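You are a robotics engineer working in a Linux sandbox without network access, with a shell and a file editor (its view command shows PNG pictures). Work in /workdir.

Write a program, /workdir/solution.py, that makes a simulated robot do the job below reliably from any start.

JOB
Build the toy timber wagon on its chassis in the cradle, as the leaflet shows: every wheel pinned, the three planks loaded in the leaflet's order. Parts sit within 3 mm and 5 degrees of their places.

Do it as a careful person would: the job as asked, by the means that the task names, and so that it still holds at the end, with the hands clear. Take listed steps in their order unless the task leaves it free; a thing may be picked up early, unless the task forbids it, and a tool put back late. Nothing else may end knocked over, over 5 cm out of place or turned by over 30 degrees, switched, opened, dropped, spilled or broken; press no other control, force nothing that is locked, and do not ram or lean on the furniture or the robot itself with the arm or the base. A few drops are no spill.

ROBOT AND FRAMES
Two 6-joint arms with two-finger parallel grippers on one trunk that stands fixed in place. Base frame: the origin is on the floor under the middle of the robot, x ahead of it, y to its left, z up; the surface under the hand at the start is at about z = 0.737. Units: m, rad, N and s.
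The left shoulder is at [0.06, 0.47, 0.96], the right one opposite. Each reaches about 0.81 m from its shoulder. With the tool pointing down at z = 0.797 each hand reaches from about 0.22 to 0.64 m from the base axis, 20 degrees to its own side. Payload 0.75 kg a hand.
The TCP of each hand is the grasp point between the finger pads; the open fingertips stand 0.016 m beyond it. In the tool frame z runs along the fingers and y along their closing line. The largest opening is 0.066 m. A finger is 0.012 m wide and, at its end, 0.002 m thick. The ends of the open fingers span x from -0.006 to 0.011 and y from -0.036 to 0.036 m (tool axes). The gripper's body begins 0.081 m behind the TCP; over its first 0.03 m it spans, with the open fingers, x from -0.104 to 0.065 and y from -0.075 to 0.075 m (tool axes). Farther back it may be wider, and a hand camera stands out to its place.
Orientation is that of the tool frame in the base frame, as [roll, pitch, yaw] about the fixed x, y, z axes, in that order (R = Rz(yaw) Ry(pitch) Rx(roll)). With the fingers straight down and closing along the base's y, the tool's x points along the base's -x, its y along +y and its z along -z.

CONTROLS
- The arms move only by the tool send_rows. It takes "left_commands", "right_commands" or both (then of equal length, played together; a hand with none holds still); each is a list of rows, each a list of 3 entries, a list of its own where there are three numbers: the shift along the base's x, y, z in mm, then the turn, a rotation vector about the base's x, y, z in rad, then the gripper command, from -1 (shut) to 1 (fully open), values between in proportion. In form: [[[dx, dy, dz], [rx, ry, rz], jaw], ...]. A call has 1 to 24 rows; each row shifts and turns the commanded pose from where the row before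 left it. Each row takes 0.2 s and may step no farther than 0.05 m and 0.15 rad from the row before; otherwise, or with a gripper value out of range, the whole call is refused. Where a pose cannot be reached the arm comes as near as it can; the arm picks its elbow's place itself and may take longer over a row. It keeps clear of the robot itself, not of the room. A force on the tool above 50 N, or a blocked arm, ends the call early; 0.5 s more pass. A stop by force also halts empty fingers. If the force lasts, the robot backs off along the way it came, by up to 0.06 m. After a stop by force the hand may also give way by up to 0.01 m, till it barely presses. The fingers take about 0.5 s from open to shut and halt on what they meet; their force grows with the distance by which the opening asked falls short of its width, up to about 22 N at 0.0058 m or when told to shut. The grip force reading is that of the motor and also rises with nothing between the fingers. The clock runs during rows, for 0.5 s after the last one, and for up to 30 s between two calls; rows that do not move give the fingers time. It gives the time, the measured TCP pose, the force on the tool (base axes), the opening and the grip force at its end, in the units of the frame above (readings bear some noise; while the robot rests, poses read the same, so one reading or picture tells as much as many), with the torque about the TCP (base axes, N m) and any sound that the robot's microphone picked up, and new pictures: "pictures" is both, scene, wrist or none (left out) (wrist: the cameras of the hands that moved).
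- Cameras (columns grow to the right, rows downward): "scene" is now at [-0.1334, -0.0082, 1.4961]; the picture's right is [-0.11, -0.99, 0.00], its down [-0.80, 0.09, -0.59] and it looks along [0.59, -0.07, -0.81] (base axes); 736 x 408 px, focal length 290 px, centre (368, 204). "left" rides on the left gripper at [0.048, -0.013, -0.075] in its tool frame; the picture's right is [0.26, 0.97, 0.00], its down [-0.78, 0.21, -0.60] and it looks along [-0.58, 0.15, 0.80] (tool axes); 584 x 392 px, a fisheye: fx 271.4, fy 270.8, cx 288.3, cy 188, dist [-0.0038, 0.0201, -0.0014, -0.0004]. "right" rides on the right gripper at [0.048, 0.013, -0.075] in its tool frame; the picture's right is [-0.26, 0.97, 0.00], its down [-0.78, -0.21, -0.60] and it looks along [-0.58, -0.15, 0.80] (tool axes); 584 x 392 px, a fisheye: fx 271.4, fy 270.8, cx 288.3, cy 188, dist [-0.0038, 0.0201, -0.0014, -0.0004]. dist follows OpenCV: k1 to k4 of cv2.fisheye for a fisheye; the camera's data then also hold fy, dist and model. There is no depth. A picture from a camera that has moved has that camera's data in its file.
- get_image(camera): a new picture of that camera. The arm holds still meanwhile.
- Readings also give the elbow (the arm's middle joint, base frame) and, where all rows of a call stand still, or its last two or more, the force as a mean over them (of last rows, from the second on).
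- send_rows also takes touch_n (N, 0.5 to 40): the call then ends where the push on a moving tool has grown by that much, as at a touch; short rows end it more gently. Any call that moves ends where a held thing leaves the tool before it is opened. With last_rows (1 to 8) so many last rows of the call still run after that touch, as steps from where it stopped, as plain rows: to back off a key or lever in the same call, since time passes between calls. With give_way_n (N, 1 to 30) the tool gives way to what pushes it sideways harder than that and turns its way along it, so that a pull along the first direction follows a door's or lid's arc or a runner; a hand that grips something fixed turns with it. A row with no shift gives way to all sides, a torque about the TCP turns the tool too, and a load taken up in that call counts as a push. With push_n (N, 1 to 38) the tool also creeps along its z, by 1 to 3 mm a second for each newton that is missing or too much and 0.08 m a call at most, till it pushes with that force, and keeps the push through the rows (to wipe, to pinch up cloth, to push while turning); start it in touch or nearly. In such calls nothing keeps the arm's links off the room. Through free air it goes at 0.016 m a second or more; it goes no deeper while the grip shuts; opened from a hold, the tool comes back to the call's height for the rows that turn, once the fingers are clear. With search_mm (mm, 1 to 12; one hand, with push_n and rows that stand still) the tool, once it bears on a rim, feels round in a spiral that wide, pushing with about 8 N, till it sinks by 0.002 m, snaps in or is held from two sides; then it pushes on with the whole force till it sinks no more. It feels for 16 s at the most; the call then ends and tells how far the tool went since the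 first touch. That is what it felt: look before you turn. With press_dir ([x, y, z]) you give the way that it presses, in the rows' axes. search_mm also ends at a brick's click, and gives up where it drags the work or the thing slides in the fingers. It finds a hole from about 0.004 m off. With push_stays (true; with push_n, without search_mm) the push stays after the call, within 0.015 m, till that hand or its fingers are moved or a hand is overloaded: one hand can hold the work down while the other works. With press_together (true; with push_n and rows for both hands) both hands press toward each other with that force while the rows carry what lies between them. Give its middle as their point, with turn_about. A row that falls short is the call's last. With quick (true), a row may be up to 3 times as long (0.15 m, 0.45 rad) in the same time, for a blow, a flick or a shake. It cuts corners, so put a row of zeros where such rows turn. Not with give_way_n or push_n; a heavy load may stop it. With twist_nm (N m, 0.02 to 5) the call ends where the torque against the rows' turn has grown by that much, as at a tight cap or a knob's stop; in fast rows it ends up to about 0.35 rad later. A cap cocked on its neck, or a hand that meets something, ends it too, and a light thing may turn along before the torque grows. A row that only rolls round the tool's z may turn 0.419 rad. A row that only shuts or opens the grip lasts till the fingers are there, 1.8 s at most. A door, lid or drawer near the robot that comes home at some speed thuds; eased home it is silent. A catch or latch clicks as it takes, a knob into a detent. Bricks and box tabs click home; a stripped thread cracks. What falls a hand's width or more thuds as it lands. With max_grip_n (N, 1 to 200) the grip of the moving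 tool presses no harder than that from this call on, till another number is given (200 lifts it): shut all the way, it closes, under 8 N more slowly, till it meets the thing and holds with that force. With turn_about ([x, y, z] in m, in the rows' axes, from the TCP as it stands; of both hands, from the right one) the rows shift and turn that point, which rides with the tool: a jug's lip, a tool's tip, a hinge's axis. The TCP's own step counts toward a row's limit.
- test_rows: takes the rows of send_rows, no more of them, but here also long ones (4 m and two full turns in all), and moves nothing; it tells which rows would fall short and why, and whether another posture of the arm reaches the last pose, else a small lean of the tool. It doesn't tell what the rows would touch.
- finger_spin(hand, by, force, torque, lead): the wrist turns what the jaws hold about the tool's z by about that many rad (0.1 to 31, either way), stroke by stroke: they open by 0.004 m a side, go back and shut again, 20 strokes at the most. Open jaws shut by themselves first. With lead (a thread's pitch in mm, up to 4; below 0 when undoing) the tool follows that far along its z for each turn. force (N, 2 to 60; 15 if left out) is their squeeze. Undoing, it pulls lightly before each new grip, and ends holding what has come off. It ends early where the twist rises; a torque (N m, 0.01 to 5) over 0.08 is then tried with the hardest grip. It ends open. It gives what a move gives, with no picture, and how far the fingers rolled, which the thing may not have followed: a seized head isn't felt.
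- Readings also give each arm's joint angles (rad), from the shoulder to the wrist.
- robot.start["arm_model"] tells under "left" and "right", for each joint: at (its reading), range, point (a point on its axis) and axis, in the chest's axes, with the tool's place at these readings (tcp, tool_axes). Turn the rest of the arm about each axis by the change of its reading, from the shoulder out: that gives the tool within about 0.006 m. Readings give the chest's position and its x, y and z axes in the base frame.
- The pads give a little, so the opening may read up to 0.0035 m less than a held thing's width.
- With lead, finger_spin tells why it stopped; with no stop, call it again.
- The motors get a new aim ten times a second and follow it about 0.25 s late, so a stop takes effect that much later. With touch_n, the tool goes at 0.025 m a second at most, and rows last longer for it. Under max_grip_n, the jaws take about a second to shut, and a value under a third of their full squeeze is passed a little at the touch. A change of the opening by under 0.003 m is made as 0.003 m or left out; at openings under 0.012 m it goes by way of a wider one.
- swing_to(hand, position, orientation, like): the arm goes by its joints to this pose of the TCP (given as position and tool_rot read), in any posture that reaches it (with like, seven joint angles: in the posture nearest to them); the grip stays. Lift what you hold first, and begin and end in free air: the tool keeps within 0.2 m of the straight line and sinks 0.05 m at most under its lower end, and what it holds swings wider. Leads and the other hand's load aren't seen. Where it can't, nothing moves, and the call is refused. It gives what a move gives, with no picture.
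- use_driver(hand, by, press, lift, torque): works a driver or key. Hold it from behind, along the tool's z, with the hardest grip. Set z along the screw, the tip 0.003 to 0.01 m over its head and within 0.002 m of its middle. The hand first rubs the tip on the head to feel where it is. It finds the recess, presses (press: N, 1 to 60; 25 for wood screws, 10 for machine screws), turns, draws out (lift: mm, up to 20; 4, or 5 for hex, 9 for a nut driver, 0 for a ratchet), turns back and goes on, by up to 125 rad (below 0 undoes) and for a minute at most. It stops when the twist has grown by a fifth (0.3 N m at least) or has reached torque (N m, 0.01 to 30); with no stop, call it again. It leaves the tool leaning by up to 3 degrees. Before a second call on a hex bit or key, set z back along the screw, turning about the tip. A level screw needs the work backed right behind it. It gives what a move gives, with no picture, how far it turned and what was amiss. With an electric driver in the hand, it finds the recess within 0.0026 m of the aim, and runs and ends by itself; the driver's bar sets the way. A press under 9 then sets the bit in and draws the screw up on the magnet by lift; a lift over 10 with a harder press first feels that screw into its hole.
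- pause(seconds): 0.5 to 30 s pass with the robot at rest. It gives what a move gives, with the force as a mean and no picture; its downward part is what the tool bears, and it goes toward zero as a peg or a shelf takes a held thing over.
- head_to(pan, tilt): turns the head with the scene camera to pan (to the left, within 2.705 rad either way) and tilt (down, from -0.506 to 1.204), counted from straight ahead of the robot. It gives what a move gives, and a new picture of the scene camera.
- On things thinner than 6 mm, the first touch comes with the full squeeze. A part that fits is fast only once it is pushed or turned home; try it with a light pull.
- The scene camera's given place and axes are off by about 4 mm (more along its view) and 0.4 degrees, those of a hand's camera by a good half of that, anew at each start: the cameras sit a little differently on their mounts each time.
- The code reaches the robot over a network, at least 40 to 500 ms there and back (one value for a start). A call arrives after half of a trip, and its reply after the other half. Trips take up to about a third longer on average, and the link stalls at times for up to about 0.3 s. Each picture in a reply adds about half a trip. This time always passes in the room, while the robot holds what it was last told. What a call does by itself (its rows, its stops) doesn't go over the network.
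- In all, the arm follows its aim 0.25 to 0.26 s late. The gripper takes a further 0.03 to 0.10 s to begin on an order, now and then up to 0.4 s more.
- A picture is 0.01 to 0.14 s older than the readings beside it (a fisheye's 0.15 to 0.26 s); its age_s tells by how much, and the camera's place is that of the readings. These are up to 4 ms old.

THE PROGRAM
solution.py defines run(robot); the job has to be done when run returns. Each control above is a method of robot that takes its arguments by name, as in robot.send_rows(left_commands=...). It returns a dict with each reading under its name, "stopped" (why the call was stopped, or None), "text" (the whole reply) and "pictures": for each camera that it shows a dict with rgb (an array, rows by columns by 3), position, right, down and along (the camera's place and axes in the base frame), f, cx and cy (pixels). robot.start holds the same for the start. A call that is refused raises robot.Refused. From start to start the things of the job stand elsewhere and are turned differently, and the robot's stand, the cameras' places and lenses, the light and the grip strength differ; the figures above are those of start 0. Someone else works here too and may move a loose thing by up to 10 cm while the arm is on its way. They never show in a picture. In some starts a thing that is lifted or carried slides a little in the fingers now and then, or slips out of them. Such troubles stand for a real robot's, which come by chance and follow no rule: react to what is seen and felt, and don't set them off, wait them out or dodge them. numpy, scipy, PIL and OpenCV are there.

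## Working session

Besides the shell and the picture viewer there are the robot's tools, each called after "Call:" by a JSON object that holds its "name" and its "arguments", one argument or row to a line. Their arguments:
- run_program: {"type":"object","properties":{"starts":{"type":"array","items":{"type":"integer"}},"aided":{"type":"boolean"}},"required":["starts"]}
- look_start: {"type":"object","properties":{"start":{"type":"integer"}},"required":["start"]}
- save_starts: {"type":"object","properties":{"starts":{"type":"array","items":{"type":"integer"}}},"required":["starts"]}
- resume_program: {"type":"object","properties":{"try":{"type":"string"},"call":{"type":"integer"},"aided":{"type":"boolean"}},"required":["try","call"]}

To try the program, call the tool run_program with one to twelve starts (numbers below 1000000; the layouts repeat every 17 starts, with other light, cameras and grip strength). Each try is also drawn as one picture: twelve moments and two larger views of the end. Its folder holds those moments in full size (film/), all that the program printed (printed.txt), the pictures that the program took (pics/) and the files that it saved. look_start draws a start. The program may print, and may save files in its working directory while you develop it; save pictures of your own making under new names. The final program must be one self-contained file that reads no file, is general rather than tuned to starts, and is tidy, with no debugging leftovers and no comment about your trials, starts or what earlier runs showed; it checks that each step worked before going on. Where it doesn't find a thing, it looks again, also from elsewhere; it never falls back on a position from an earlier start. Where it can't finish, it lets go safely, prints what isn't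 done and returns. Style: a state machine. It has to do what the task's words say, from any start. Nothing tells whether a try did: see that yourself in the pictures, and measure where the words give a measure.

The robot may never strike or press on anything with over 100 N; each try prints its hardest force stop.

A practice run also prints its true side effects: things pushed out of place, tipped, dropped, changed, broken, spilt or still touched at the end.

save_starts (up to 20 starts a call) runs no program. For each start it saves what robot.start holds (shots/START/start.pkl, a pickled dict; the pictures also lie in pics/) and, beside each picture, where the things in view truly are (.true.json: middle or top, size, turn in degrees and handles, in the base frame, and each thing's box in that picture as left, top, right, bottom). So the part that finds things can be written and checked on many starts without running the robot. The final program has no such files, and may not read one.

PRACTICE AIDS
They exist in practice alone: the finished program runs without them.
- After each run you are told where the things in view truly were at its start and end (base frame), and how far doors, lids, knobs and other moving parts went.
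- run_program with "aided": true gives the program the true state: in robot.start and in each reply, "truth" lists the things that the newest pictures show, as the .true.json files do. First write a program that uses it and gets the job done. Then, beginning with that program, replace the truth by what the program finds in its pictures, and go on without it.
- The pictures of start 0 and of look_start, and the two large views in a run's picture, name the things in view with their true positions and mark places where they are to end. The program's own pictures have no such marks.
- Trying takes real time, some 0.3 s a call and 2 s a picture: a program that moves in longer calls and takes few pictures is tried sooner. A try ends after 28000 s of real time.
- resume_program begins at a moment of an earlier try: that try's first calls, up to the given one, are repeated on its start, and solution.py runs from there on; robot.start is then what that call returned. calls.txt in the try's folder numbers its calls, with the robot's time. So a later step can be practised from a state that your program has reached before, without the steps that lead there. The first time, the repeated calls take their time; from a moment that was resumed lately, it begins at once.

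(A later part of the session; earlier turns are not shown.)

```bash
cd /workdir && cat src/65_find.py src/67_look.py src/70_plan.py
```

```text
# ---------------------------------------------------------------- finding loose parts

class Stain:
    """Where a view shows the paint of a kind of part in front of the known things.

    The bench tints what lies on it, so there every change of colour counts, and bare wood may show none.
    """

    def __init__(self, view, bodies, kind):
        rows, columns = view.tint.shape[:2]
        pixels = np.moveaxis(np.mgrid[0:rows:2, 0:columns:2][::-1], 0, -1) + 0.5
        depth, paint, _, _ = cast(view.pose[:3, 3], view.rays(pixels.reshape(-1, 2)), bodies + view.hand)
        paint[~view.shows(pixels).ravel()] = PAINT["robot"]
        self.depth, paint = (a.reshape(pixels.shape[:2]).repeat(2, 0).repeat(2, 1)
                             for a in (np.float32(np.minimum(depth, 1e4)), np.uint8(paint)))
        self.view, tint = view, view.soft(0.7)
        seen = {p: np.median(tint[paint == p], 0) for p in np.flatnonzero(np.bincount(paint.ravel()) > 150)}
        lit = TINTS + seen.get(PAINT["board"], TINTS[PAINT["board"]]) - TINTS[PAINT["board"]]
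        behind = np.array([seen.get(p, own) for p, own in enumerate(lit)])
        contrast = self.weighed(lit[PAINT[kind.paint]] - behind)
        telling = (norm(contrast) > 0.15) & np.isin(list(PAINT), ("board", "fixture", "blue"))
        telling[PAINT["bench"]], on_bench = True, norm((tint - behind[PAINT["bench"]]) * TINT_WEIGHT) / 0.55
        around = [near(paint, np.ones((5, 5))) for near in (cv2.erode, cv2.dilate)] + [paint]
        self.telling = np.float32(telling[around].all(0))
        shares = [np.where(p == PAINT["bench"], on_bench, self.share(self.weighed(tint - behind[p]), contrast[p], p))
                  for p in around]
        width = int(3.5 * np.median(kind.half) * view.focal[0] / np.percentile(self.depth[paint > PAINT["finger"]], 5))
        narrow = cv2.morphologyEx(np.float32(shares).min(0) * self.telling, cv2.MORPH_TOPHAT, np.ones((width, width)))
        self.like = np.clip(3 * narrow - 0.6, 0, 1)
        if norm(TINTS[PAINT[kind.paint]] - TINTS[PAINT["bench"]]) < 0.2:
            self.telling *= np.where(paint == PAINT["bench"], 0.3 + 0.7 * self.like, 1)

    @staticmethod
    def weighed(change):
        """A change of tint, with less weight on darkening, which a shadow may cause."""
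        return np.concatenate([change[..., :1] * np.where(change[..., :1] > 0, 0.7, 0.25), change[..., 1:]], -1)

    @staticmethod
    def share(change, contrast, backdrop):
        """How much of the contrast shows in a change of tint. Mere brightness only tells on the even board."""
        toward, hue = (np.maximum((change[..., i:] * unit(contrast[..., i:])).sum(-1), 0) for i in (0, 1))
        glare = np.maximum(change[..., 0] - 0.1, 0) * (backdrop == PAINT["board"]) + (contrast[..., 0] < 0)
        share = np.minimum(toward / np.clip(norm(contrast), 0.2, 0.5), (hue + glare) / 0.14)
        return share * np.clip(5 * toward / (norm(change) + 1e-6) - 1.7, 0, 1)

    def blobs(self, kind):
        """The middles of the stains that are large enough, a little in front of their backdrop."""
        mask = cv2.morphologyEx(np.uint8(self.like > 0.5), cv2.MORPH_OPEN, np.ones((3, 3)))
        scale = self.depth / self.view.focal[0] * (self.depth < 480)
        thick = cv2.distanceTransform(mask, cv2.DIST_L2, 3) * scale
        count, labels = cv2.connectedComponents(mask)
        areas = np.bincount(labels.ravel(), scale.ravel() ** 2)
        for label in 1 + np.flatnonzero(areas[1:] > 0.3 * np.prod(np.sort(kind.half)[1:])):
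            row, column = np.unravel_index((thick * (labels == label)).argmax(), mask.shape)
            if thick[row, column] > 0.4 * kind.half.min():
                ray = self.view.rays(np.array([column, row]))
                yield self.view.pose[:3, 3] + ray * (self.depth[row, column] - 1.5 * kind.half.min())

    def covers(self, points):
        """For each point, whether it shows in a stain (1), beside the stains (-1) or not at all (0)."""
        pixels = self.view.pixels(points)
        shown = self.view.shows(pixels) & (sample(self.depth, pixels) > norm(points - self.view.pose[:3, 3]) - 3)
        return (2 * sample(self.like, pixels) - 1) * sample(self.telling, pixels) * shown


def settle(site, views, kind, place, spread, *but):
    """Fits a part to the views, starting from a pose, with a spread in the work frame's axes."""
    fit = Fit(views, [Part(kind, place)], site.scene(*but), pose(place[:3, 3]), spread, 2.5).search(250).refine((3, 2))
    return fit.motion @ place, fit


class Finder:
    """Looks for parts of one kind that are not accounted for."""

    def __init__(self, site, kind, views):
        self.site, self.kind = site, kind
        self.stains = [Stain(view, site.scene(), kind) for view in views]
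        self.ground, self.props = Relief([site.jig] + site.room(), 1, (0,)), Relief(site.scene(), 2, (2,))
        self.core = kind.hull[np.linspace(0, len(kind.hull) - 1, 48).astype(int)] * (1 - 1 / kind.half)

    def vote(self, spot):
        """How well the views agree that something of the kind's thickness is near a spot, and where."""
        half = self.kind.half.min()
        centres = spot + RNG.normal(0, 0.6 * half, (30, 3))
        covers = np.array([stain.covers(centres[:, None] + 0.5 * half * np.vstack([X, Y, Z, -X, -Y, -Z]))
                           / norm(spot - stain.view.pose[:3, 3]) ** 2 for stain in self.stains])
        votes = covers.sum((0, 2)) / (abs(covers).sum((0, 2)) + 3 / 250 ** 2)
        return votes.max(), centres[votes.argmax()]

    def spots(self):
        votes, spots = [self.vote(spot) for stain in self.stains for spot in stain.blobs(self.kind)], []
        for vote, spot in sorted(votes, key=first, reverse=True):
            if vote > 0.2 and all(norm(spot - other) > 0.5 * self.kind.half.max() for other in spots):
                spots.append(spot)
        return spots[:10]

    def guesses(self, stains, spot):
        """Poses near a spot that keep within the stains, lying or leaning freely. The usual way to lie comes first."""
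        seeds = [(turn(Z, yaw) @ rest)[:3, :3] for rest in self.kind.rests for yaw in (0, 90, 180, 270)]
        free = np.repeat(np.arange(len(seeds) + 12) >= len(seeds), 64)
        poses = np.repeat([pose(R=R) for R in [*seeds, *Rotation.create_group("T").as_matrix()]], 64, 0)
        poses[:, :3, 3] = spot - np.einsum("nij,nj->ni", poses[:, :3, :3], RNG.choice(self.core, len(poses)) * 0.7)
        for step in 0.73 ** np.arange(9):
            jolt = RNG.normal(0, step, (len(poses), 6)) * (np.arange(len(poses)) % 64 > 0)[:, None]
            jolt[:, 3:5] *= free[:, None]
            poses[:, :3, :3] = Rotation.from_rotvec(0.45 * jolt[:, 3:]).as_matrix() @ poses[:, :3, :3]
            poses[:, :3, 3] += jolt[:, :3] * (2 + self.kind.half.max() / 10)
            gap = self.ground.above(apply(poses, self.core)).min((1, 2)) - 1
            poses[:, 2, 3] -= np.where(free, np.minimum(gap, 0), gap)
            cover = self.cover(stains, poses)
            best = np.argsort((0.01 * free * np.maximum(gap, 0) - cover).reshape(-1, 64))[:, :4]
            best = np.tile(best + np.arange(0, len(poses), 64)[:, None], 16).ravel()
            poses, cover = poses[best], cover[best]
        lodgings = sorted(self.lodgings(spot), key=lambda place: -self.cover(stains, place[None])[0])[:1]
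        poses, free = np.array([*poses[::64], *lodgings]), np.r_[free[::64], [True] * len(lodgings)]
        merit = self.cover(stains, poses) - 0.08 * free
        merit[merit[:4].argmax()] += 0.4
        return sorted(zip(merit, poses, free), key=first, reverse=True)

    def lodgings(self, spot):
        """Poses near a spot in the jig's stands or on the way into a seat."""
        places = self.kind.berths + [self.site.home(seat) @ pose(height * Z) for seat in self.site.empty(self.kind)
                                     for height in np.arange(0, seat.depth, 5)]
        return [place for place in places if norm(place[:3, 3] - spot) < self.kind.half.max() + 15]

    def cover(self, stains, poses):
        covers = np.array([stain.covers(apply(poses, self.core)) for stain in stains])
        return covers.mean(2).sum(0) / (abs(covers).mean(2).sum(0).max() + 0.1)

    def hover(self, place):
        """How far a part would have to fall or topple to rest on something."""
        points = apply(place, self.core)
        around = (points - points.mean(0)) * (1, 1, 0)
        return self.props.above(points[around @ unit(around[points[:, 2].argmin()]) < 5]).min()

    def identify(self, spot, *hunches):
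        """How surely a part lies at a spot, from 0 to 1, and its pose."""
        near = spot + RNG.normal(0, 0.2 * self.kind.half.max(), (40, 3)) * (1, 1, 0)
        stains = sorted(self.stains, key=lambda s: -abs(s.covers(near)).mean() / norm(spot - s.view.pose[:3, 3]))[:3]
        tries = []
        for merit, place, free in self.guesses(stains, spot):
            if merit > 0.25 and all(self.kind.apart(place, other) > 4 for other, _ in tries):
                tries.append((place, free))
        tries = tries[:6] + [(hunch, True) for hunch in hunches]
        return max([self.judge(stains, *trial) for trial in tries], key=first, default=(0.0, pose(spot)))

    def judge(self, stains, place, free):
        slack = 1 + self.kind.half.min() / 2.5
        spread = (2, 2, 2, 8, 8, 8) if free else (slack, slack, 0.5, 0.1, 0.1, 8)
        place, fit = settle(self.site, [stain.view for stain in stains], self.kind, place, spread)
        sure = fit.found * fit.count / (fit.count + 8) * min(1, 0.75 + 0.5 * self.cover(stains, place[None])[0])
        return sure - np.clip(0.025 * self.hover(place), 0.05 * free, 0.3), place

    def candidates(self):
        return sorted(map(self.identify, self.spots()), key=first, reverse=True)


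# ---------------------------------------------------------------- looking with the hands

def look(arm, *but):
    """Takes a picture with the hand's camera and learns from it where the hand is."""
    view = arm.picture()
    guess = view.pose
    for spreads in (((2.5, 0.7),), ((6, 2), (2.5, 0.7)), ((15, 2), (4, 1))):
        if locate(arm.site, view, arm.tool, spreads, *but).found > 0.55:
            break
        view.pose = guess
    arm.seen_at(view.pose @ inv(arm.mount))
    return view


def look_at(arms, target, distance, lean=0):
    """A view of a point from the hand that gets there best, as a list that is empty if neither does."""
    cost, goal, arm = min([(*viewpoint(arm, target, distance, lean=lean), arm) for arm in arms], key=first)
    if cost == np.inf:
        return []
    arm.jaw = WIDEST
    arm.travel(goal)
    return [look(arm)]


def track_wagon(site, views):
    """Measures how far the wagon has slid along its cradle."""
    wagon, spread = site.wagon(), (4, 0.01, 0.01, 0.01, 0.01, 0.01)
    own, rest = (Fit(views, group, site.scene(*group), pose(), spread).search(100).refine((3, 2))
                 for group in (wagon, site.known(*wagon)))
    if min(own.count, rest.count) > 50 and min(own.found, rest.found) > 0.55:
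        for body in wagon:
            body.pose = pose((own.twist - rest.twist)[0] * X) @ body.pose


def confirm(site, views, part, shift, twist):
    """Corrects the pose of a part by some views. Tells whether it showed in them."""
    tilt = 1 if min(abs(abs(part.pose[2, 2]) - (0, 1))) < 0.004 else 5
    spread = (shift, shift, 0.3 + 0.3 * tilt, tilt, tilt, twist)
    place, fit = settle(site, views, part.kind, part.pose, spread, part)
    if fit.found > 0.5:
        part.pose = place
    return fit.found > 0.5


def check_stands(site, views):
    """Tells the planks apart by their colour, and sees how the parts sit in the jig's stands."""
    def tint(part):
        points = apply(part.pose, part.kind.hull * (0.8, 0.5, 1))
        seen = [sample(view.tint, view.pixels(points))[view.shows(view.pixels(points))
                & (cast(view.pose[:3, 3], unit(points - view.pose[:3, 3]), view.hand)[3] < 0)] for view in views]
        return np.median(np.vstack(seen), 0)

    planks = [part for part in site.parts if "plank" in part.name]
    seen, paints = np.array([tint(part) for part in planks]), TINTS[[PAINT[part.kind.paint] for part in planks]]
    order = max(itertools.permutations(range(len(planks))), key=lambda order: (seen[list(order)] * paints).sum())
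    for part, berth in zip(planks, order):
        part.pose = part.kind.berths[berth]
    for part in site.loose():
        if not confirm(site, views, part, 2, 1.5):
            part.lose(part.pose)


def recheck(site, arms, parts):
    """Looks at loose parts again. One that is not where it was counts as lost."""
    while parts:
        target, *parts = parts
        views = look_at(arms, target.pose[:3, 3], 200)
        parts = [part for part in parts
                 if norm((part.pose - target.pose)[:3, 3]) > 150 or not confirm(site, views, part, 2, 4)]
        if views and not confirm(site, views, target, 5, 12):
            target.lose(target.pose)


class Search:
    """Looks for the lost parts. What seems to be one is looked at closely from two sides."""

    def __init__(self, site, arms):
        self.site, self.arms, self.examined = site, arms, []

    def examine(self, part, hunch):
        spot = hunch[:3, 3]
        self.examined.append((part.kind, spot))
        views = sum((look_at(self.arms, spot, 130 + part.kind.half.max(), lean) for lean in (-14, 14)), [])
        sure, place = Finder(self.site, part.kind, views).identify(spot, hunch) if views else (0, None)
        enough = 0.65 - 0.05 * max(part.searches - 1, 0)
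        if sure > enough and all(norm((place - other.pose)[:3, 3]) > 7 for other in self.site.known()):
            part.pose = place

    def scan(self, views):
        for kind in dict.fromkeys(part.kind for part in self.site.lost()) if views else ():
            for sure, place in Finder(self.site, kind, views).candidates():
                new = all(norm(place[:3, 3] - spot) > 10 for other, spot in self.examined if other is kind)
                if self.site.lost(kind) and new and sure > 0.45:
                    self.examine(self.site.lost(kind)[0], place)

    def tour(self, part):
        """Goes over the whole workplace, outward from where the part was last seen and each time from another side."""
        stops = [x * X + y * Y for x in (-130, 60) for y in range(-455, 456, 130)]
        lean, part.searches = (0, 20, -20)[part.searches % 3], part.searches + 1
        for stop in [part.last_seen * (1, 1, 0)] + sorted(stops, key=lambda stop: norm(stop - part.last_seen)):
            if part.pose is None:
                self.scan(look_at(self.arms, stop, 260, lean))


# ---------------------------------------------------------------- choosing how to hold a part

class Hold:
    """An arm's grip on a part at some place, with the opening that the fingers have room for there."""

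    def __init__(self, cost=np.inf, arm=None, grip=None, place=None, opening=None):
        self.cost, self.arm, self.grip, self.place, self.opening = cost, arm, grip, place, opening


def cheapest(holds):
    return min(holds, key=lambda hold: hold.cost, default=Hold())


def crowding(relief, arm, tools, opening):
    """The cost of how near the open hand comes to other things. The fingertips may touch the ground."""
    points = hand_skin(arm.sign, round(opening))
    behind = FINGERTIP[2] - points[:, 2]
    room = relief.clearance(apply(tools, points) + np.outer(np.maximum(3.5 - behind / 8, 0), Z))
    return 3 * ramp((room / (1.5 + 0.045 * behind)).min(1), 2.2, 0.3)


def blindness(arm, tools, gap, marks):
    """The cost of how little the hand's camera sees of some marks, past the fingers."""
    eye, points = arm.mount[:3, 3], (marks - tools[:, None, :3, 3]) @ tools[:, :3, :3]
    rays = unit(points - eye)
    hidden = cast(eye, rays.reshape(-1, 3), [Body("hand", finger_solids(gap) + palm_solids(gap), pose())])[3] >= 0
    shown = (abs(rays @ arm.mount[:3, :3] - Z) < (0.8, 0.6, 0.45)).all(-1) & ~hidden.reshape(rays.shape[:2])
    return 2.5 * np.exp(-12 * (shown * 120 / np.maximum(norm(points - eye), 80)).mean(1))


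def best_hold(arm, kind, grip, place, relief, marks):
    """The best of the part's turns for holding it at a place with a grip, with some marks in view."""
    places, best = place @ kind.turns, Hold()
    places = places[(places @ grip.pose)[:, 2, 2] < -0.2]
    tools = places @ grip.pose
    cost = arm.strain(tools) + 4 * tools[:, 2, 1] ** 2 + 0.6 * tools[:, 2, 0] ** 2 + grip.risk
    places, cost = places[cost < np.inf], cost[cost < np.inf]
    if not len(cost):
        return best
    if len(marks):
        cost += blindness(arm, places @ grip.pose, grip.width, marks)
    for play, extra in ((13, 0), (9, 0.3), (5, 0.9)):
        total = cost + extra + crowding(relief, arm, places @ grip.pose, grip.width + play)
        best = cheapest([best, Hold(total.min(), arm, grip, places[total.argmin()], grip.width + play)])
        if best.cost < cost.min() + extra + 0.3:
            break
    return best


def lanes(site):
    """The room that the wheels which are still to be fitted need on their way onto the axles."""
    return [Body(seat.name, box("room", (-r - 4, r + 4), (-r, r), (-14, seat.depth + 27)), site.home(seat))
            for seat in site.empty() if "wheel" in seat.name for r in seat.kind.half[:1]]


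def free_spots(site, part):
    """The roomiest points on the board, one in each of some regions that both arms can reach."""
    relief = Relief(site.scene(part) + lanes(site), 4, (0,))
    room = cv2.distanceTransform(np.uint8(abs(relief.layers[..., 0]) < 1), cv2.DIST_L2, 5) * relief.cell
    spots = []
    for (x0, x1), (y0, y1) in itertools.product(((-150, -60), (-60, 90)), ((-170, -30), (-30, 170))):
        grid = np.mgrid[x0:x1:4, y0:y1:4, 0:1].reshape(3, -1).T
        free = room[tuple(relief.cells(grid).T)]
        spots.append((free.max(), grid[free.argmax()]))
    return [(free, spot) for free, spot in sorted(spots, key=first, reverse=True)[:3] if free > 18]


class Planner:
    """Weighs the ways of getting one part to a seat, straight or by way of the board."""

    def __init__(self, site, arms, part, seats):
        self.site, self.arms, self.part, self.kind = site, arms, part, part.kind
        self.relief = Relief(site.scene(part))
        self.marks = np.vstack([apply(body.pose, points) for body in site.wagon() for solid in body.solids
                                if solid.paint != "hole" for points, _ in solid.outline(1e3 * Z, 25)])[::3]
        self.fitting = {(arm, grip): grip.cost + cheapest(self.at_seat(arm, grip, seat) for seat in seats).cost
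                        for arm in arms for grip in self.kind.grips if grip.cost < np.inf}

    def hold(self, arm, grip, place, marks=()):
        hold = best_hold(arm, self.kind, grip, place, self.relief, marks)
        hold.cost += 0.7 * self.part.tried_grips.count((arm, grip))
        return hold

    def at_seat(self, arm, grip, seat):
        return self.hold(arm, grip, self.site.home(seat), self.marks)

    def to_fit(self, place):
        """The best hold on the part at a place from which it can go straight into its seat."""
        holds = [self.hold(arm, grip, place) for (arm, grip), cost in self.fitting.items() if cost < np.inf]
        for hold in holds:
            hold.cost += self.fitting.get((hold.arm, hold.grip), 0)
        return cheapest(holds)

    def stages(self):
        """Places at which the part may be put down, each with the cost of going on from there."""
        kind, others, stages = self.kind, self.site.known(self.part), []
        berths = [(0, berth) for berth in kind.berths
                  if kind.name != "stake" and all(norm((other.pose - berth)[:3, 3]) > 35 for other in others)]
        for places in [berths] + [self.on_board(rest, 3 * number) for number, rest in enumerate(kind.stands)]:
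            weighed = [(cost + min(self.to_fit(place).cost, 12), place) for cost, place in places]
            stages += sorted(weighed, key=first)[:12]
        return sorted(stages, key=first)

    def on_board(self, rest, cost):
        """Places for the part on the free spots of the board, with the cost of how tight they are."""
        for free, spot in free_spots(self.site, self.part):
            for yaw in range(0, 45 if self.kind.round and abs(rest[2, 2]) > 0.9 else 360, 45):
                place = pose(spot) @ turn(Z, yaw) @ rest
                hull = apply(place, self.kind.hull)
                if self.relief.above(hull)[:, -3].min() > -1:
                    yield cost + 2 * ramp(free - norm(hull[:, :2] - spot[:2]).max(), 20, -12), place

    def to_put_down(self, arm, grip):
        best = Hold()
        for onward, place in self.stages:
            if onward < best.cost:
                hold = self.hold(arm, grip, place)
                hold.cost += onward
                best = cheapest([best, hold])
        return best

    def to_shift(self):
        """The best hold on the part for putting it down at a better place."""
        grips, best = self.kind.grips, Hold()
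        for _ in range(10):
            holds = [self.hold(arm, grip, self.part.pose) for arm in self.arms for grip in grips]
            for hold in sorted(holds, key=lambda hold: hold.cost):
                if self.stages and hold.cost + self.stages[0][0] < best.cost:
                    hold.cost += self.to_put_down(hold.arm, hold.grip.closed).cost
                    best = cheapest([best, hold])
            if best.cost < np.inf:
                break
            grips = [grip.varied() for grip in self.kind.grips]
        return best
```

```bash
cd /workdir && cat src/75_handle.py src/80_board.py; cat exp/drops.py; cat mk.sh ev.sh show.sh
```

```text
# ---------------------------------------------------------------- handling a part

def sight(arm, part, shift, twist):
    """Looks at a part that lies near the hand and corrects its pose."""
    if not confirm(arm.site, [look(arm, part)], part, shift, twist):
        part.lose(part.pose)
        raise Setback(f"the {part.name} is not where it was")


def watch(arm, creep=0.01):
    """Looks where the hand is, and whether the part has slid in it."""
    if arm.gap < 1:
        raise Setback(f"the {arm.held.name} has slipped out")
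    view = look(arm)
    fit = find_slide(arm, view, creep)
    if fit.found < 0.45 and fit.missing > 8:
        raise Setback(f"the {arm.held.name} does not show in the fingers")
    arm.in_hand, arm.watched_at = inv(arm.tool) @ fit.motion @ arm.load, arm.tool
    return view


def find_slide(arm, view, creep):
    """Fits the held part. Mostly it stays put or sinks a little, so anything else has to show very clearly."""
    bare = copy.copy(view)
    bare.riders = view.riders[:1]

    def fit(aside, down, turned=0, tool=arm.tool):
        pads = arm.tool @ pose(FINGERTIP - 6 * Z, rot(np.arctan2(tool[2, 0], tool[2, 2]) * Y))
        spread = (aside, min(aside, 0.4), down, min(aside, 1), 2.5 * aside, min(aside, 1))
        trial = Fit([bare], [arm.held.moved(arm.load)], arm.site.scene(), pads, spread, 2.5, swell=0.3)
        trial.twist[4] = turned * DEG
        return (trial.search(250) if down > 1 else trial).refine((3, 2))

    def better(trial, margin):
        gain = trial.count - trial.missing - best.count + best.missing
        return trial if gain > margin * (best.count + best.missing + 50) else best

    best = fit(creep, creep)
    for tool in (arm.watched_at, arm.tool):
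        best = better(fit(0.6 + 2 * creep, 3, tool=tool), 0.13)
    for slide in ((3, 3), (7, 7), (7, 7, 30), (7, 7, -30), (7, 7, 60), (7, 7, -60), (14, 14)):
        if best.found < 0.65 and best.missing > 8:
            best = better(fit(*slide), 0.25)
    return best


def go_by_wagon(arm, view):
    """Takes the hand's place from the wagon alone."""
    track_wagon(arm.site, [view])
    wagon = arm.site.wagon()
    fit = Fit([view], wagon, arm.site.scene(*wagon), arm.tool, (2, 1.5, 1.5, 0.3, 0.3, 0.3), 3).search(200)
    if fit.refine((3, 2)).found > 0.5 and fit.count > 35:
        view.pose = inv(fit.motion) @ view.pose
        arm.seen_at(view.pose @ inv(arm.mount))
    return view


def backed(tool, height):
    """The tool drawn upward in the plane of its pads."""
    return pose(unit(Z - tool[2, 1] * tool[:3, 1]) * height) @ tool


def take_hold(part, hold):
    arm, grip, part.pose = hold.arm, hold.grip, hold.place
    sunk = apply(part.pose, part.kind.hull)[:, 2].max() - apply(part.pose @ grip.pose, FINGERTIP)[2] + 3
    arm.jaw, play = hold.opening, (hold.opening - grip.width) / 2
    arm.travel(pose(18 * Z) @ backed(part.pose @ grip.pose, sunk))
    sight(arm, part, 6, 12)
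    arm.reach(backed(part.pose @ grip.pose, sunk), (5, 0.5 * play, 5))
    sight(arm, part, 2, 4)
    arm.reach(part.pose @ grip.pose, (3, 0.7 * play, 2), free=False)
    seen = (inv(arm.tool) @ part.pose @ grip.pose)[:3, 3] * (1, 0, 1)
    arm.grip(0)
    if not max(grip.closed.width - 5, 1) < arm.gap < grip.width + 3:
        raise Setback(f"the fingers did not close on the {part.name}")
    arm.held, arm.in_hand, arm.watched_at, part.pose = part, pose(seen) @ inv(grip.closed.pose), arm.tool, None


def let_go(arm, opening):
    """Opens the fingers and draws them off what they held."""
    if arm.held:
        arm.held.pose, arm.held = arm.load, None
    arm.grip(opening)
    arm.move(backed(arm.tool, 32), pace=4, free=False)


def put_down(hold):
    arm, part = hold.arm, hold.arm.held
    arm.travel(pose(30 * Z) @ hold.place @ inv(arm.in_hand))
    for height in (13, -0.5):
        watch(arm)
        arm.move(pose(height * Z) @ hold.place @ inv(arm.in_hand), pace=4, free=height > 0)
    let_go(arm, hold.opening)
    part.pose = hold.place
    sight(arm, part, 5, 12)


def check_seat(site, views, seat, part):
    """Sees how a part sits in its seat. Gives how far it is from home: endless if it is gone, nan if it is hidden."""
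    def fit_at(height):
        guess = site.home(seat) @ pose(height * Z)
        pivot = guess @ pose(min(seat.depth / 2 - seat.kind.half[2], 0) * Z)
        return Fit(views, [part.moved(guess)], site.scene(part), pivot, spread, 2.5).search(250).refine((3, 2))

    spread = (0.2, 0.2, 3, 2, 2, 0.1) if seat.kind.round else (seat.kind.half[0] / 16, 1, 2, 0.5, 0.5, 1)
    highest = np.clip(site.offset(seat, part.pose)[1], 0, seat.depth)
    fit = max(map(fit_at, np.arange(0, highest + 2, 5)), key=lambda trial: trial.count - trial.missing)
    if fit.count < 12 and fit.missing < 20:
        return np.nan
    if fit.found < 0.5 or fit.support[np.argmax(spread)] < 0.35:
        return np.inf
    part.pose = fit.motion @ fit.bodies[0].pose
    return max(site.offset(seat, part.pose))


def leeway(site, seat):
    """How far from home a part is left alone. A wheel has to leave room for its pin, which then keeps it in place."""
    free, covered = (1.7, 5) if "wheel" in seat.name else (2.6, 3.1)
    return covered if site.covering(seat) else free


def surely_home(site, seat, miss):
    return miss < leeway(site, seat) - 0.7


def view_seats(site, arms, seats):
    """Looks at filled seats, from more sides while in doubt. Those whose part is not home count as empty again."""
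    views, misses = {seat: [] for seat in seats}, dict.fromkeys(seats, np.nan)
    for lean, arm in itertools.product((0, 20, -20), arms):
        doubtful = [seat for seat in seats
                    if seat.place[1, 3] * arm.sign > -40 and not surely_home(site, seat, misses[seat])]
        if doubtful:
            middle = np.mean([seat.part.pose[:3, 3] for seat in doubtful], 0)
            for view in look_at([arm], middle + 30 * arm.sign * Y, 210, lean):
                go_by_wagon(arm, view)
                for seat in doubtful:
                    views[seat].append(view)
                    misses[seat] = check_seat(site, views[seat], seat, seat.part)
    for seat, miss in reversed(misses.items()):
        if leeway(site, seat) < miss < np.inf:
            seat.part.unseat()
        elif miss == np.inf and not site.covering(seat):
            seat.part.lose(seat.part.pose)


class Fitting:
    """Guides the part in a hand into its seat."""

    def __init__(self, seat, hold):
        self.seat, self.arm, self.site, self.opening = seat, hold.arm, hold.arm.site, hold.opening
        self.turned = inv(self.site.home(seat)) @ seat.kind.aligned(self.site.home(seat), hold.place)

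    def tool(self, height, aside=ORIGIN):
        return self.site.home(self.seat) @ pose(height * Z + aside) @ self.turned @ inv(self.arm.in_hand)

    def measure(self):
        go_by_wagon(self.arm, watch(self.arm))
        return self.site.offset(self.seat, self.arm.load)

    def wriggle(self, start, end, circle, force=0, aim=ORIGIN):
        """Moves the part along its seat's axis, circling a little, so that it finds its way and does not jam."""
        steps = np.linspace(0, 1, int(abs(start - end) / 2.5) + (10 if circle else 3))[1:]
        goals = [self.tool(start + (end - start) * t, aim + circle * np.sin(np.pi * t) ** 0.5 * (rot(1.1 * i * Z) @ X))
                 for i, t in enumerate(steps)]
        self.arm.move(*goals, free=False, push=-force * self.site.home(self.seat)[:3, 2])

    def approach(self):
        self.arm.travel(pose(22 * Z) @ self.tool(self.seat.depth + 6))
        self.measure()

    def entered(self):
        return self.site.entered(self.seat, self.arm.load, 2.5 if self.seat.kind.round else 4)

    def enter(self, circle, nearer):
        """Lines the part up and lets its nose feel for the hole. Tells whether it went in.

        The camera judges distance worst, so the aim may be taken a little nearer to it or farther.
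        """
        depth, lead = self.seat.depth, self.seat.chamfer + 4
        aim = nearer * unit((inv(self.site.home(self.seat)) @ self.tool(depth) @ self.arm.mount)[:3, 3] * (1, 1, 0))
        self.arm.reach(self.tool(depth + 3, aim), (1.8, 1.3, 1.8))
        self.wriggle(depth + 1, depth - lead, circle, aim=aim)
        aside, height = self.measure()
        if aside < 1.5 and not self.entered():
            self.wriggle(height - 2, height - 7, 1, aim=aim)
            self.measure()
        return self.entered()

    def drive_home(self):
        """Pushes ever harder, but sideways less than would slide the board. Gives the way that is left to go."""
        height = self.site.offset(self.seat, self.arm.load)[1]
        for force, circle in ((1, 0), (3, 0.7), (6, 1), (10, 1.3)):
            self.wriggle(height, 0, circle, min(force, 4 + 6 * self.site.home(self.seat)[2, 2]))
            height = self.measure()[1]
            if height < 1.1:
                break
        return height

    def hover(self):
        """Centres a plank just over its place, where the fingertips cannot drag the one below. Gives its height."""
        for _ in range(5):
            self.arm.reach(self.tool(2.5), (1.2, 0.9, 1.4), free=False)
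            aside, height = self.measure()
            if aside < 1.3 and 0.8 < height < 4:
                break
        return height

    def withdraw(self):
        height = self.site.offset(self.seat, self.arm.load)[1]
        if height < self.seat.depth + 3:
            way = self.site.home(self.seat)[:3, 2] * (self.seat.depth + 5 - height)
            self.arm.move(pose(way) @ self.arm.tool, pace=3, free=False)


# ---------------------------------------------------------------- sliding the jig board
# The arms cannot work on the far end of the chassis unless the board lies close in front of the robot.

def working_place(site):
    """The nearest place for the board at which both arms reach all of it and the bench still carries it."""
    x, y = site.frame[:2, 3]
    farthest = max(apply(site.frame, berth[:3, 3])[0] for part in site.parts for berth in part.kind.berths)
    nearer = max(x - np.clip(x - 110, 435, 470), farthest - 605, 0)
    shift = np.array([-nearer, np.clip(y, 15, 35) - y, 0]) @ site.frame[:3, :3]
    return site.frame @ pose(np.clip(shift, (-150, -160, 0), (0, 160, 0)))


def way_to(site, goal):
    """How far the board's ends are from where they would be at some place."""
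    ends = np.outer(BOARD_Y, Y)
    return norm(apply(goal, ends) - apply(site.frame, ends)).max()


def best_handle(arm, motion):
    """The best hold on one of the fixtures on the arm's side of the board, for a motion of the board."""
    site, holds = arm.site, []
    handles = [(x, 205 * arm.sign, 3, 30) for x in (-126, -100, -74, -30)]
    handles += [(x, PIN_RACK, 11, 26) for x in RACK_X if arm.sign < 0]
    relief = Relief(site.scene())
    for (*tip, width), slant, play in itertools.product(handles, range(-15, 46, 15), (14, 9)):
        grip = Grip(np.array(tip) * site.scale, slanted(slant), Y, width * site.scale, 0)
        cost = (arm.strain(np.array([grip.pose, motion @ grip.pose])).sum() + (slant / 60) ** 2 + 3 / play
                + crowding(relief, arm, grip.pose[None], grip.width + play)[0] + abs(abs(tip[1]) - 205) / 200)
        holds.append(Hold(cost, arm, grip, pose(), grip.width + play))
    return cheapest(holds)


def take_handle(hold):
    arm, tool = hold.arm, hold.grip.pose
    arm.jaw = hold.opening
    arm.travel(backed(tool, 70), alone=False)
    for height in (22, 0):
        look(arm)
        arm.reach(backed(tool, height), (4, 2.5, 2.5), free=height > 0)
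    arm.grip(0)
    if not -5 < arm.gap - hold.grip.width < 3:
        raise Setback(f"the {arm.side} hand got no hold of the jig")


def pull(site, arms, motion):
    """Moves both hands with the board, easing it upward so that it cannot jam. Its new place follows from theirs."""
    before = np.array([arm.tool[:3, 3] for arm in arms])
    shares = np.r_[0, ease(int(norm(apply(motion, before) - before).max() / 3) + 4), 1, 1, 1]
    effort = np.r_[0.5, np.ones(len(shares) - 3), 0.5, 0]
    try:
        play({arm: arm.rows(arm.straight([blend(pose(), motion, share) @ arm.tool for share in shares], 50),
                            np.outer(effort, 4 * unit(apply(motion, start) - start) + 2 * Z))
              for arm, start in zip(arms, before)})
    finally:
        after = np.array([arm.tool[:3, 3] for arm in arms])
        yaw = np.cross(unit(before[1] - before[0]), unit(after[1] - after[0]))[2]
        site.frame = site.frame @ pose((after - before).mean(0) * (1, 1, 0)) @ about(before.mean(0), rot(yaw * Z))


def slide_board(site, arms, goal):
    """Takes the board by its fixtures with both hands and slides it over the bench to a place."""
    holds = [best_handle(arm, inv(site.frame) @ goal) for arm in arms]
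    if max(hold.cost for hold in holds) == np.inf:
        raise Setback("no hold on the jig is within reach")
    for arm in arms:
        arm.rest()
    for hold in holds:
        take_handle(hold)
    for _ in range(3):
        if way_to(site, goal) > 7:
            pull(site, arms, inv(site.frame) @ goal)
    for hold in holds:
        let_go(hold.arm, hold.opening)
        look(hold.arm)
TODO=None
def inject(b):
    global TODO,R2
    if TODO is None:
        R2=np.random.default_rng(int(b.site.scale*1e5)); TODO=['stake',str(R2.choice(['small wheel','large wheel'])),str(R2.choice(['bolster','bolster','linchpin','pale plank','stake']))]
    arm=b.hold.arm
    if b.part.name in TODO and R2.random()<.7:
        TODO.remove(b.part.name); d=np.r_[R2.uniform(-20,20,2),R2.uniform(0,25)]
        arm.move(pose(d)@arm.tool@turn(X,R2.uniform(-20,20)*(1+(b.part.name=='bolster'))),free=False); arm.grip(arm.gap+15); arm.move(pose(10*Z)@arm.tool,free=False); arm.grip(0); raise Setback('INJECT drop '+b.part.name)
wrap(Builder,'carry',before=inject)
PULL=[1]
def pullout(b):
    if b.seat.name=='front left wheel' and PULL and PULL.pop() and R2.random()<.5: say('!! INJECT pull'); b.hold.arm.move(b.fitting.tool(5),pace=2,free=False)
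wrap(Builder,'release',before=pullout)
#!/bin/bash
# mk.sh [extra python lines...] : dev build
cd /workdir; cat src/*.py exp/hooks.py > solution.py; for l in "$@"; do echo "$l" >> solution.py; done; python3 -c "compile(open('solution.py').read(),'s','exec')"
#!/bin/bash
# ev.sh dir [from to]: compact events
d=$1; [ -d $d ] || d=/workdir/runs/$1; [ -d $d ] || d=/tmp/fake/$1
awk -v a=${2:-0} -v b=${3:-99999} '$1>=a && $1<=b' $d/dev.txt | grep -E 'SETBACK|!!|-> |== (search|lay_down|look_around|inspect|close|draw_near)|Error' | sed -E 's/toolz.*//; s/cpu .*//; s/\{.*//; s/\.[0-9]*//g; s/  */ /g; s/\[ /[/g; s/ \]/]/g; s/## SETBACK/##/; s/ risk 0//; s/ open.*//; s/linchpin/pin/g; s/ cost / c/; s/ grip / g/; s/ right/ R/g; s/ left/ L/g' | cut -c1-${W:-110}
#!/bin/bash
# show.sh run from to [exclude-regex]
awk -v a=$2 -v b=$3 '$1>=a && $1<=b' /workdir/runs/$1/dev.txt | grep -v "${4:-truth}" | sed 's/trim \[[^]]*\]//; s/  */ /g; s/\[ /[/g; s/ \]/]/g' | cut -c1-170
```

```bash
cd /workdir && cat fake.py; ./ev.sh 2_7 150 300
```

```text
# fake.py layout seed [pdrop] [pmove] : runs solution.py on a crude offline stand-in (logic test only); output in /tmp/fake/L_S
import sys,os,pickle,glob,time
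os.environ['OMP_NUM_THREADS']=os.environ['OPENBLAS_NUM_THREADS']='1'
src=open(os.environ.get('SOL','/workdir/solution.py')).read(); ARGS=sys.argv[1:]
d='/tmp/fake/'+'_'.join(ARGS[:2]); os.makedirs(d,exist_ok=True); os.chdir(d)
exec(compile(src,'solution.py','exec')); cv2.setNumThreads(1)
class U(pickle.Unpickler):
    def persistent_load(s,i): return None if i=='REC' else globals()[i]
def truth_of(layout):
    for d in sorted(glob.glob('/workdir/data/logs/01[4-9]*')+glob.glob('/workdir/data/logs/02*'))[::-1]:
        if int(d.split('start')[1])%17==layout:
            for f in sorted(glob.glob(d+'/ck*.pkl'))[:1]:
                s=U(open(f,'rb')).load()[0].site
                return s
class Fake:
    class Refused(Exception): pass
    def __init__(s,layout,seed,pdrop=0,pmove=0):
        s.rng=np.random.default_rng(int(seed)); s.pdrop,s.pmove=pdrop,pmove; s.S=pickle.load(open('/workdir/shots/0/start.pkl','rb')); t=truth_of(int(layout))
        s.w=Site(t.frame,t.scale)
        for p,o in zip(s.w.parts,t.parts):
            if p.pose is None: s.fall(p,o.pose if o.pose is not None else pose((0,-120,0)),o.pose is None)
        s.ch={h:Chain(s.S['arm_model'][h],s.S['chest position']) for h in('left','right')}; s.q={h:c.read(s.S,h) for h,c in s.ch.items()}
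        s.cmd={h:s.ch[h].forward(s.q[h]) for h in s.ch}; s.mount={h:inv(s.cmd[h])@View(s.S['pictures'][h]).told for h in s.ch}
        s.gap=dict.fromkeys(s.ch,66.); s.held=dict.fromkeys(s.ch); s.clock=0; s.start=s.S; s.A={h:Arm(s,h,s.w) for h in s.ch}
    def tool(s,h): return inv(s.w.frame)@s.ch[h].forward(s.q[h])
    def fall(s,p,T,wild=False):
        k=p.kind; p.pose=None
        for seat in s.w.seats:
            if seat.kind is k and s.w.entered(seat,T,3): p.pose=s.w.home(seat)@pose(Z*max(s.w.offset(seat,T)[1],0)*('wheel' in k.name)); return
        for b in k.berths:
            if k.apart(T,b)<8: p.pose=b; return
        ground,allr=Relief([s.w.jig]+s.w.room(),2,(0,)),Relief(s.w.scene(),2,(0,))
        for i in range(300):
            C=[r@t for r in k.rests[:None if not wild else 1+3*(k.name=='bolster')] for t in k.turns]; r=C[s.rng.integers(len(C))] if wild else max(C,key=lambda r:r[2,:3]@T[2,:3])
            P=pose(T[:3,3]*(1,1,0)+np.r_[s.rng.normal(0,i*1.0+1e-3,2),0])@turn(Z,s.rng.uniform(0,360) if wild else rotvec(T@inv(r))[2]/DEG)@r; H=apply(P,k.hull); g=H[:,2]-allr.above(H)[:,0]
            if np.ptp(g)<.5 and -13<g.max()<1: p.pose=pose(g.max()*Z)@P; return
        print('FAKE: part gone',k.name)
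    def step(s,h,jaw):
        q=s.ch[h].inverse(s.cmd[h])[0]; sag,fr=s.A[h].burden(s.q[h]); q=q-sag; s.q[h]=np.clip(s.q[h],q-fr,q+fr); T=s.tool(h); H=s.held[h]
        if H and H[0] is not s.w.jig: H[0].pose=T@H[1]
        if H and jaw>s.gap[h]+.5:
            s.held[h]=None
            if H[0] is not s.w.jig: s.fall(H[0],H[0].pose)
        elif H: return
        if jaw<s.gap[h]-.01:
            for b in s.w.known(s.w.chassis):
                d=[min(cast(apply(T,(x,k*s.gap[h]/2,z)),-k*T[None,:3,1],[Body('',b.solids[b is s.w.jig:],b.pose)])[0][0] for x in(-1,3.8,8.6) for z in(15.5,12,8)) for k in(1,-1)] if b is s.w.jig or norm(b.pose[:3,3]-T[:3,3])<90 else [np.inf]
                if s.gap[h]-sum(d)>jaw:
                    s.gap[h]-=sum(d)+1; s.held[h]=(b,pose((d[0]-d[1])/2*Y)@inv(T)@b.pose); return
        s.gap[h]=jaw
    def reply(s,**k):
        r=dict(clock=s.clock,stopped=None,text='',pictures={})
        for h,c in s.ch.items():
            T=c.forward(s.q[h]); r.update({h+'_joint angles':np.insert(s.q[h]*c.signs,2,0).tolist(),h+'_position':(T[:3,3]/1000).tolist(),h+'_tool_rot':Rotation.from_matrix(T[:3,:3]).as_euler('xyz').tolist(),h+'_finger_gap':s.gap[h]/1000,h+'_ft_force':[0,0,0]})
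        return dict(r,**k)
    def send_rows(s,**k):
        R={h:k[h+'_commands'] for h in s.ch if h+'_commands' in k}; n=len(next(iter(R.values()))); assert 1<=n<=24; s.clock+=.2*n+.8
        for i in range(n):
            both=all(H and H[0] is s.w.jig for H in s.held.values()); a=np.array([s.tool(h)[:3,3] for h in s.ch])
            for h in R:
                d,r,j=R[h][i]; assert norm(np.array(d,float))<=50 and norm(np.array(r,float))<=.15 and abs(j)<=1
                s.cmd[h]=pose(s.cmd[h][:3,3]+d,rot(r)@s.cmd[h][:3,:3]); s.step(h,(j+1)*33)
            if both:
                b=np.array([s.tool(h)[:3,3] for h in s.ch]); M=pose((b-a).mean(0)*(1,1,0))@about(a.mean(0),rot(np.cross(unit(a[1]-a[0]),unit(b[1]-b[0]))[2]*Z)); s.w.frame=s.w.frame@M
                for p in s.w.loose():
                    if apply(p.pose,p.kind.hull)[:,2].min()<-5: p.pose=inv(M)@p.pose
        for h,H in s.held.items():
            if H and H[0] is not s.w.jig and n>5 and s.rng.random()<s.pdrop:
                s.fall(H[0],H[0].pose,True); s.held[h]=None; s.gap[h]=0; return s.reply(stopped='dropped',text='FAKE drop %s %s'%(H[0].name,H[0].pose is not None and H[0].pose[:3,2:].T.round(1).tolist()))
        if s.rng.random()<s.pmove:
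            L=[p for p in s.w.loose() if abs(p.pose[1,3])>90 and all(not H or H[0] is not p for H in s.held.values())]
            if L: p=L[s.rng.integers(len(L))]; s.fall(p,pose(np.r_[s.rng.uniform(-60,60,2),0])@p.pose,True); return s.reply(text='FAKE move %s %s'%(p.name,p.pose is not None and p.pose[:3,2:].T.round(1).tolist()))
        return s.reply()
    def swing_to(s,hand,position,orientation,like):
        s.cmd[hand]=pose(np.array(position)*1000,Rotation.from_euler('xyz',orientation).as_matrix()); s.step(hand,s.gap[hand]); s.step(hand,s.gap[hand]); return s.reply()
    def head_to(s,**k): return s.get_image('scene')
    def get_image(s,camera):
        p=dict(s.S['pictures'][camera]); v=View(p); B=s.w.scene(); s.clock+=.5
        if camera!='scene':
            T=s.ch[camera].forward(s.q[camera])@s.mount[camera]; p.update(position=T[:3,3]/1000,right=T[:3,0],down=T[:3,1],along=T[:3,2]); v.told=T
            B=B+[Body('h',finger_solids(s.gap[camera])+palm_solids(s.gap[camera]),s.tool(camera))]
        v.pose=inv(s.w.frame)@v.told; px=np.moveaxis(np.indices(v.rgb.shape[:2])[::-1],0,-1).reshape(-1,2)*1.
        out=[cast(v.pose[:3,3],v.rays(c),B)[1:3] for c in np.array_split(px,8)]; paint,n=map(np.concatenate,zip(*out))
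        im=(np.float32(list(COLOURS.values()))[paint]*np.exp(.55*(np.maximum(n[:,2:],0)-1)+.08*n[:,1:2])).reshape(v.rgb.shape)
        p['rgb']=np.uint8(np.clip(cv2.GaussianBlur(im,(0,0),.7)+s.rng.normal(0,2,im.shape),0,255)); return s.reply(pictures={camera:p})
F=Fake(*map(float,ARGS)); t0=time.time(); run(F)
print(ARGS,'FAKE seated',sum(any(p.kind is s.kind and p.pose is not None and s.kind.apart(p.pose,F.w.home(s))<3 for p in F.w.parts) for s in F.w.seats),'board',way_to(F.w,F.w.first_frame).round(),'%.0fs'%(time.time()-t0))
153 small wheel [-98 -154 28] -> front R wheel R c1 g0
173 small wheel [-95 196 28] -> front L wheel L c0 g0
194 !! INJECT pull
206 ## the front L wheel is not home
206 small wheel [-36 58 30] -> front L wheel R c0 g0
220 large wheel [-0 -196 36] -> rear R wheel R c0 g0
249 ## the rear R wheel is not home
249 == search clock 551 
261 large wheel [36 -66 36] -> None R c2 g5
279 large wheel [-0 -196 36] -> rear R wheel R c2 g0
```

```bash
cd /workdir && cat exp/hooks.py
```

```text
# ======== dev hooks
import pickle, os, time, traceback, io, types
np.set_printoptions(precision=1,suppress=True,linewidth=200)
LOG=[]; G=globals(); OUT=open('dev.txt','w') if __name__!='dev' else None
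def say(*a):
    if OUT: print(REC.n if REC else '',*a,file=OUT,flush=True)
    else: print(*a)
REC=None
class Rec:
    def __init__(s,r): s.r=r; s.start=r.start; s.Refused=r.Refused; s.n=0; s.clock=0; s.truth=r.start.get('truth'); s.pics={}; s.all=list(s.truth or [])
    def __getattr__(s,name):
        def f(**kw):
            rep=getattr(s.r,name)(**kw); s.n+=1; s.clock=rep.get('clock',s.clock)
            if rep.get('pictures'):
                s.truth=rep.get('truth'); s.all+=s.truth or []
            extra=[l for l in rep.get('text','').split('\n') if not l.startswith(('left','right','chest','head','clock','stops so far')) and l.strip()]
            if extra and name!='get_image': say('   !!',extra,{k:v for k,v in rep.items() if not k.startswith(('left','right','chest','head','clock','text','pict','truth'))})
            return rep
        return f
class Pk(pickle.Pickler):
    def persistent_id(s,o):
        if isinstance(o,Rec): return 'REC'
        if isinstance(o,type) and G.get(o.__name__) is o and o.__module__==Site.__module__: return o.__name__
class Up(pickle.Unpickler):
    def persistent_load(s,i): return G[i]
def dumps(o): b=io.BytesIO(); Pk(b).dump(o); return b.getvalue()
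def loads(b): return Up(io.BytesIO(b)).load()
def wrap(owner,name,after=None,before=None):
    get,put=(owner.__getitem__,owner.__setitem__) if isinstance(owner,dict) else (lambda n:getattr(owner,n),lambda n,v:setattr(owner,n,v))
    f=get(name)
    @functools.wraps(f)
    def g(*a,**k):
        b=before(*a,**k) if before else None
        r=f(*a,**k)
        if after: after(r,b,*a,**k)
        return r
    put(name,g)
def tw(T): return np.r_[T[:3,3],rotvec(T)/DEG]
def true_of(site,part,place):
    c=apply(place,(0,0,-10*site.scale*(part.name=='linchpin')))
    T=[(apply(inv(site.frame),np.array(t['centre'])*1000),t) for t in REC.truth or [] if 'centre' in t and all(w in t['name'] for w in part.name.split())]
    if not T: return ''
    p,t=min(T,key=lambda x:norm(x[0]-c)); return 'true-seen %s tilt %s'%(p-c,t['tilt'])
FITS=[]
def hook():
    wrap(Fit,'refine',lambda r,b,s,*a:FITS.append('%.2f/%d'%(s.found,s.count)))
    def pic(v,b,arm):
        FITS.clear(); v.n=REC.n
        LOG.append(dict(n=REC.n,side=arm.side,view=types.SimpleNamespace(pose=v.pose),gap=arm.gap,mount=arm.mount,q=arm.q,frame=arm.site.frame,first=arm.site.first_frame,scale=arm.site.scale,truth=REC.truth,live=v,arm=arm)); snap(True)
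    def snap(new=False):
        if new and len(LOG)>1 and 'live' in LOG[-2]: LOG[-2]['pose']=LOG[-2].pop('live').pose; LOG[-2].pop('arm')
        l=LOG[-1]; arm=l['arm']; site=arm.site
        l.update(pose=l['live'].pose,tool=arm.tool,parts=[p.pose for p in site.parts],chassis=site.chassis.pose,held=site.parts.index(arm.held) if arm.held else None,in_hand=arm.in_hand)
    wrap(Arm,'picture',pic)
    wrap(G,'sight',lambda r,b,arm,part,*a:(snap(),say('   sight',*FITS,'fix',arm.fix[:3],'d',tw(part.pose@inv(b))[3:],(part.pose-b)[:3,3],'rel',(inv(arm.tool)@part.pose@B.hold.grip.pose)[:3,3] if B.hold else '','F',arm.force,true_of(arm.site,part,part.pose))),lambda arm,part,*a:part.pose)
    wrap(G,'watch',lambda r,b,arm,*a:(snap(),say('   watch',*FITS,'fix',arm.fix[:3],'inhand',tw(pose(6*Z-FINGERTIP)@arm.in_hand@B.hold.grip.pose@pose(FINGERTIP-6*Z)),'gap %.1f'%arm.gap,'F',arm.force)))
    def off(r,b,f):
        snap(); T=inv(f.site.home(f.seat))@f.arm.tool@f.arm.in_hand@inv(f.turned); n=pose(-f.seat.kind.half[2]*Z); say('      off',tw(inv(n)@T@n),'depth %.1f'%f.seat.depth,FITS[-1])
    wrap(Fitting,'measure',off)
    def cs(r,b,site,view,seat,part):
        snap(); say('   seat',seat.name,len(view),FITS[-1],'%.1f'%r,tw(inv(site.home(seat))@seat.kind.aligned(part.pose,site.home(seat))),bool(part.seat),true_of(site,part,part.pose))
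    wrap(G,'check_seat',cs)
    wrap(Finder,'identify',lambda r,b,f,spot,*a:r[0]>.4 and say('   ident',f.kind.name,len(f.stains),'%.2f'%r[0],r[1][:3,3],'tilt %d'%angle(r[1][:3,2],Z),true_of(f.site,Part(f.kind),r[1])))
    wrap(G,'look_at',lambda r,b,arms,t,*a:(snap(),say('   look_at',t,*FITS)))
    wrap(G,'confirm',lambda r,b,site,views,part,*a:len(views)>1 and say('   stand',part.name,FITS[-1],(part.pose-b)[:3,3],tw(part.pose@inv(b))[3:]),lambda s,v,part,*a:part.pose)
    wrap(G,'pull',lambda r,b,site,arms,m:say('   pull',tw(m),'got',tw(inv(b)@site.frame),'gaps',[a.gap for a in arms],[a.force for a in arms]),lambda s,*a:s.frame)
    wrap(G,'take_handle',lambda r,b,h:say('   handle',h.grip.pose[:3,3],h.grip.pose[:3,2],'%.2f'%h.cost,h.arm.gap,*FITS))
    wrap(G,'track_wagon',lambda r,b,s,v:abs(s.chassis.pose[0,3]-b)>.7 and say('   wagon x %.1f'%s.chassis.pose[0,3],*FITS[-2:]),lambda s,v:s.chassis.pose[0,3])
    def score(r,n0,b):
        site=b.site; T=[t for t in REC.all[n0:] if 'centre' in t]; D={}
        if not T: return
        for seat in site.seats:
            c=apply(site.home(seat),(0,0,-10*site.scale*('pin' in seat.name)))
            C=[(apply(inv(site.frame),np.array(t['centre'])*1000)-c,t['tilt']) for t in T if all(w in t['name'] for w in seat.kind.name.split())]
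            C=[x for x in C if norm(x[0])<25]
            if C: D[seat]=min(C,key=lambda x:norm(x[0]))
        ref=[s for s in D if 'pin' in s.name or 'bolster' in s.name]
        A=lambda s:np.c_[np.eye(3),np.cross(Z,s.place[:3,3])]
        x=np.linalg.lstsq(np.vstack([A(s) for s in ref]),np.concatenate([D[s][0] for s in ref]),rcond=None)[0]
        for s in D: say('   TRUE',s.name,D[s][0]-A(s)@x,D[s][1])
        print('true',len(D),'worst',[(s.name,round(float(norm(D[s][0]-A(s)@x)),1)) for s in sorted(D,key=lambda s:-norm(D[s][0]-A(s)@x))[:2]],'tilt',max(min(D[s][1]%90,90-D[s][1]%90) for s in D))
    wrap(Builder,'inspect',score,lambda b:len(REC.all))
    wrap(Setback,'__init__',lambda r,b,s,*a:say('## SETBACK',*a))
    wrap(Arm,'follow',lambda r,b,a,path,*x,**k:say('         mv',len(path),'miss',(a.tool-a.tool_at(path[-1]))[:3,3],'trim',a.trim,'F',a.force))
def dump():
    L=[{k:v for k,v in l.items() if k not in('live','arm','view')} for l in LOG]; pickle.dump(L,open('log.pkl','wb'))
def run(robot):
    global REC,B
    REC=Rec(robot); hook()
    if robot.start.get('clock',0)>1:
        B,REC.n,name=loads(open(RESUME,'rb').read()); B.state=getattr(B,name); REC.n0=REC.n
        if 'patch' in G: patch(B)
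    else: B=Builder(REC)
    def state(name):
        def before(b,*a):
            say('==',name,'clock %d cpu %d'%(REC.clock,time.process_time()),'board',tw(inv(b.site.first_frame)@b.site.frame)[[0,1,5]])
            if name in ('pick',):
                h=b.hold; say('  ',b.planner.part.name,b.planner.part.pose[:3,3],'->',b.seat and b.seat.name,h.arm.side,'cost %.2f'%h.cost,'grip',b.planner.part.kind.grips.index(h.grip.closed) if h.grip.closed in b.planner.part.kind.grips else -1,"risk",h.grip.risk,'open %.0f'%h.opening,'toolz',(h.place@h.grip.pose)[:3,2]*10)
            if name in CKS:
                c=copy.copy(b); c.planner=c.fitting=c.state=None
                for k in ('views',): setattr(c,k,[])
                open('ck%04d.pkl'%REC.n,'wb').write(dumps((c,REC.n,name))); dump()
            if 'STOP' in G and STOP(b,name) or REC.clock>LIMIT: raise SystemExit
        return before
    for name in STATES:
        if hasattr(Builder,name): wrap(Builder,name,before=state(name))
    B.state=getattr(B,B.state.__name__)
    try: B.run()
    except SystemExit: pass
    except Exception: say(traceback.format_exc()); print(traceback.format_exc()[-700:])
    finally:
        dump(); print('seated',sum(bool(s.part) for s in B.site.seats),'calls',REC.n,'clock',round(REC.clock),'cpu',round(time.process_time()))
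STATES='find_jig take_stock choose pick put_aside lay_down carry insert press release check review draw_near close search recover look_around inspect'.split()
CKS=('choose',); LIMIT=2000
```

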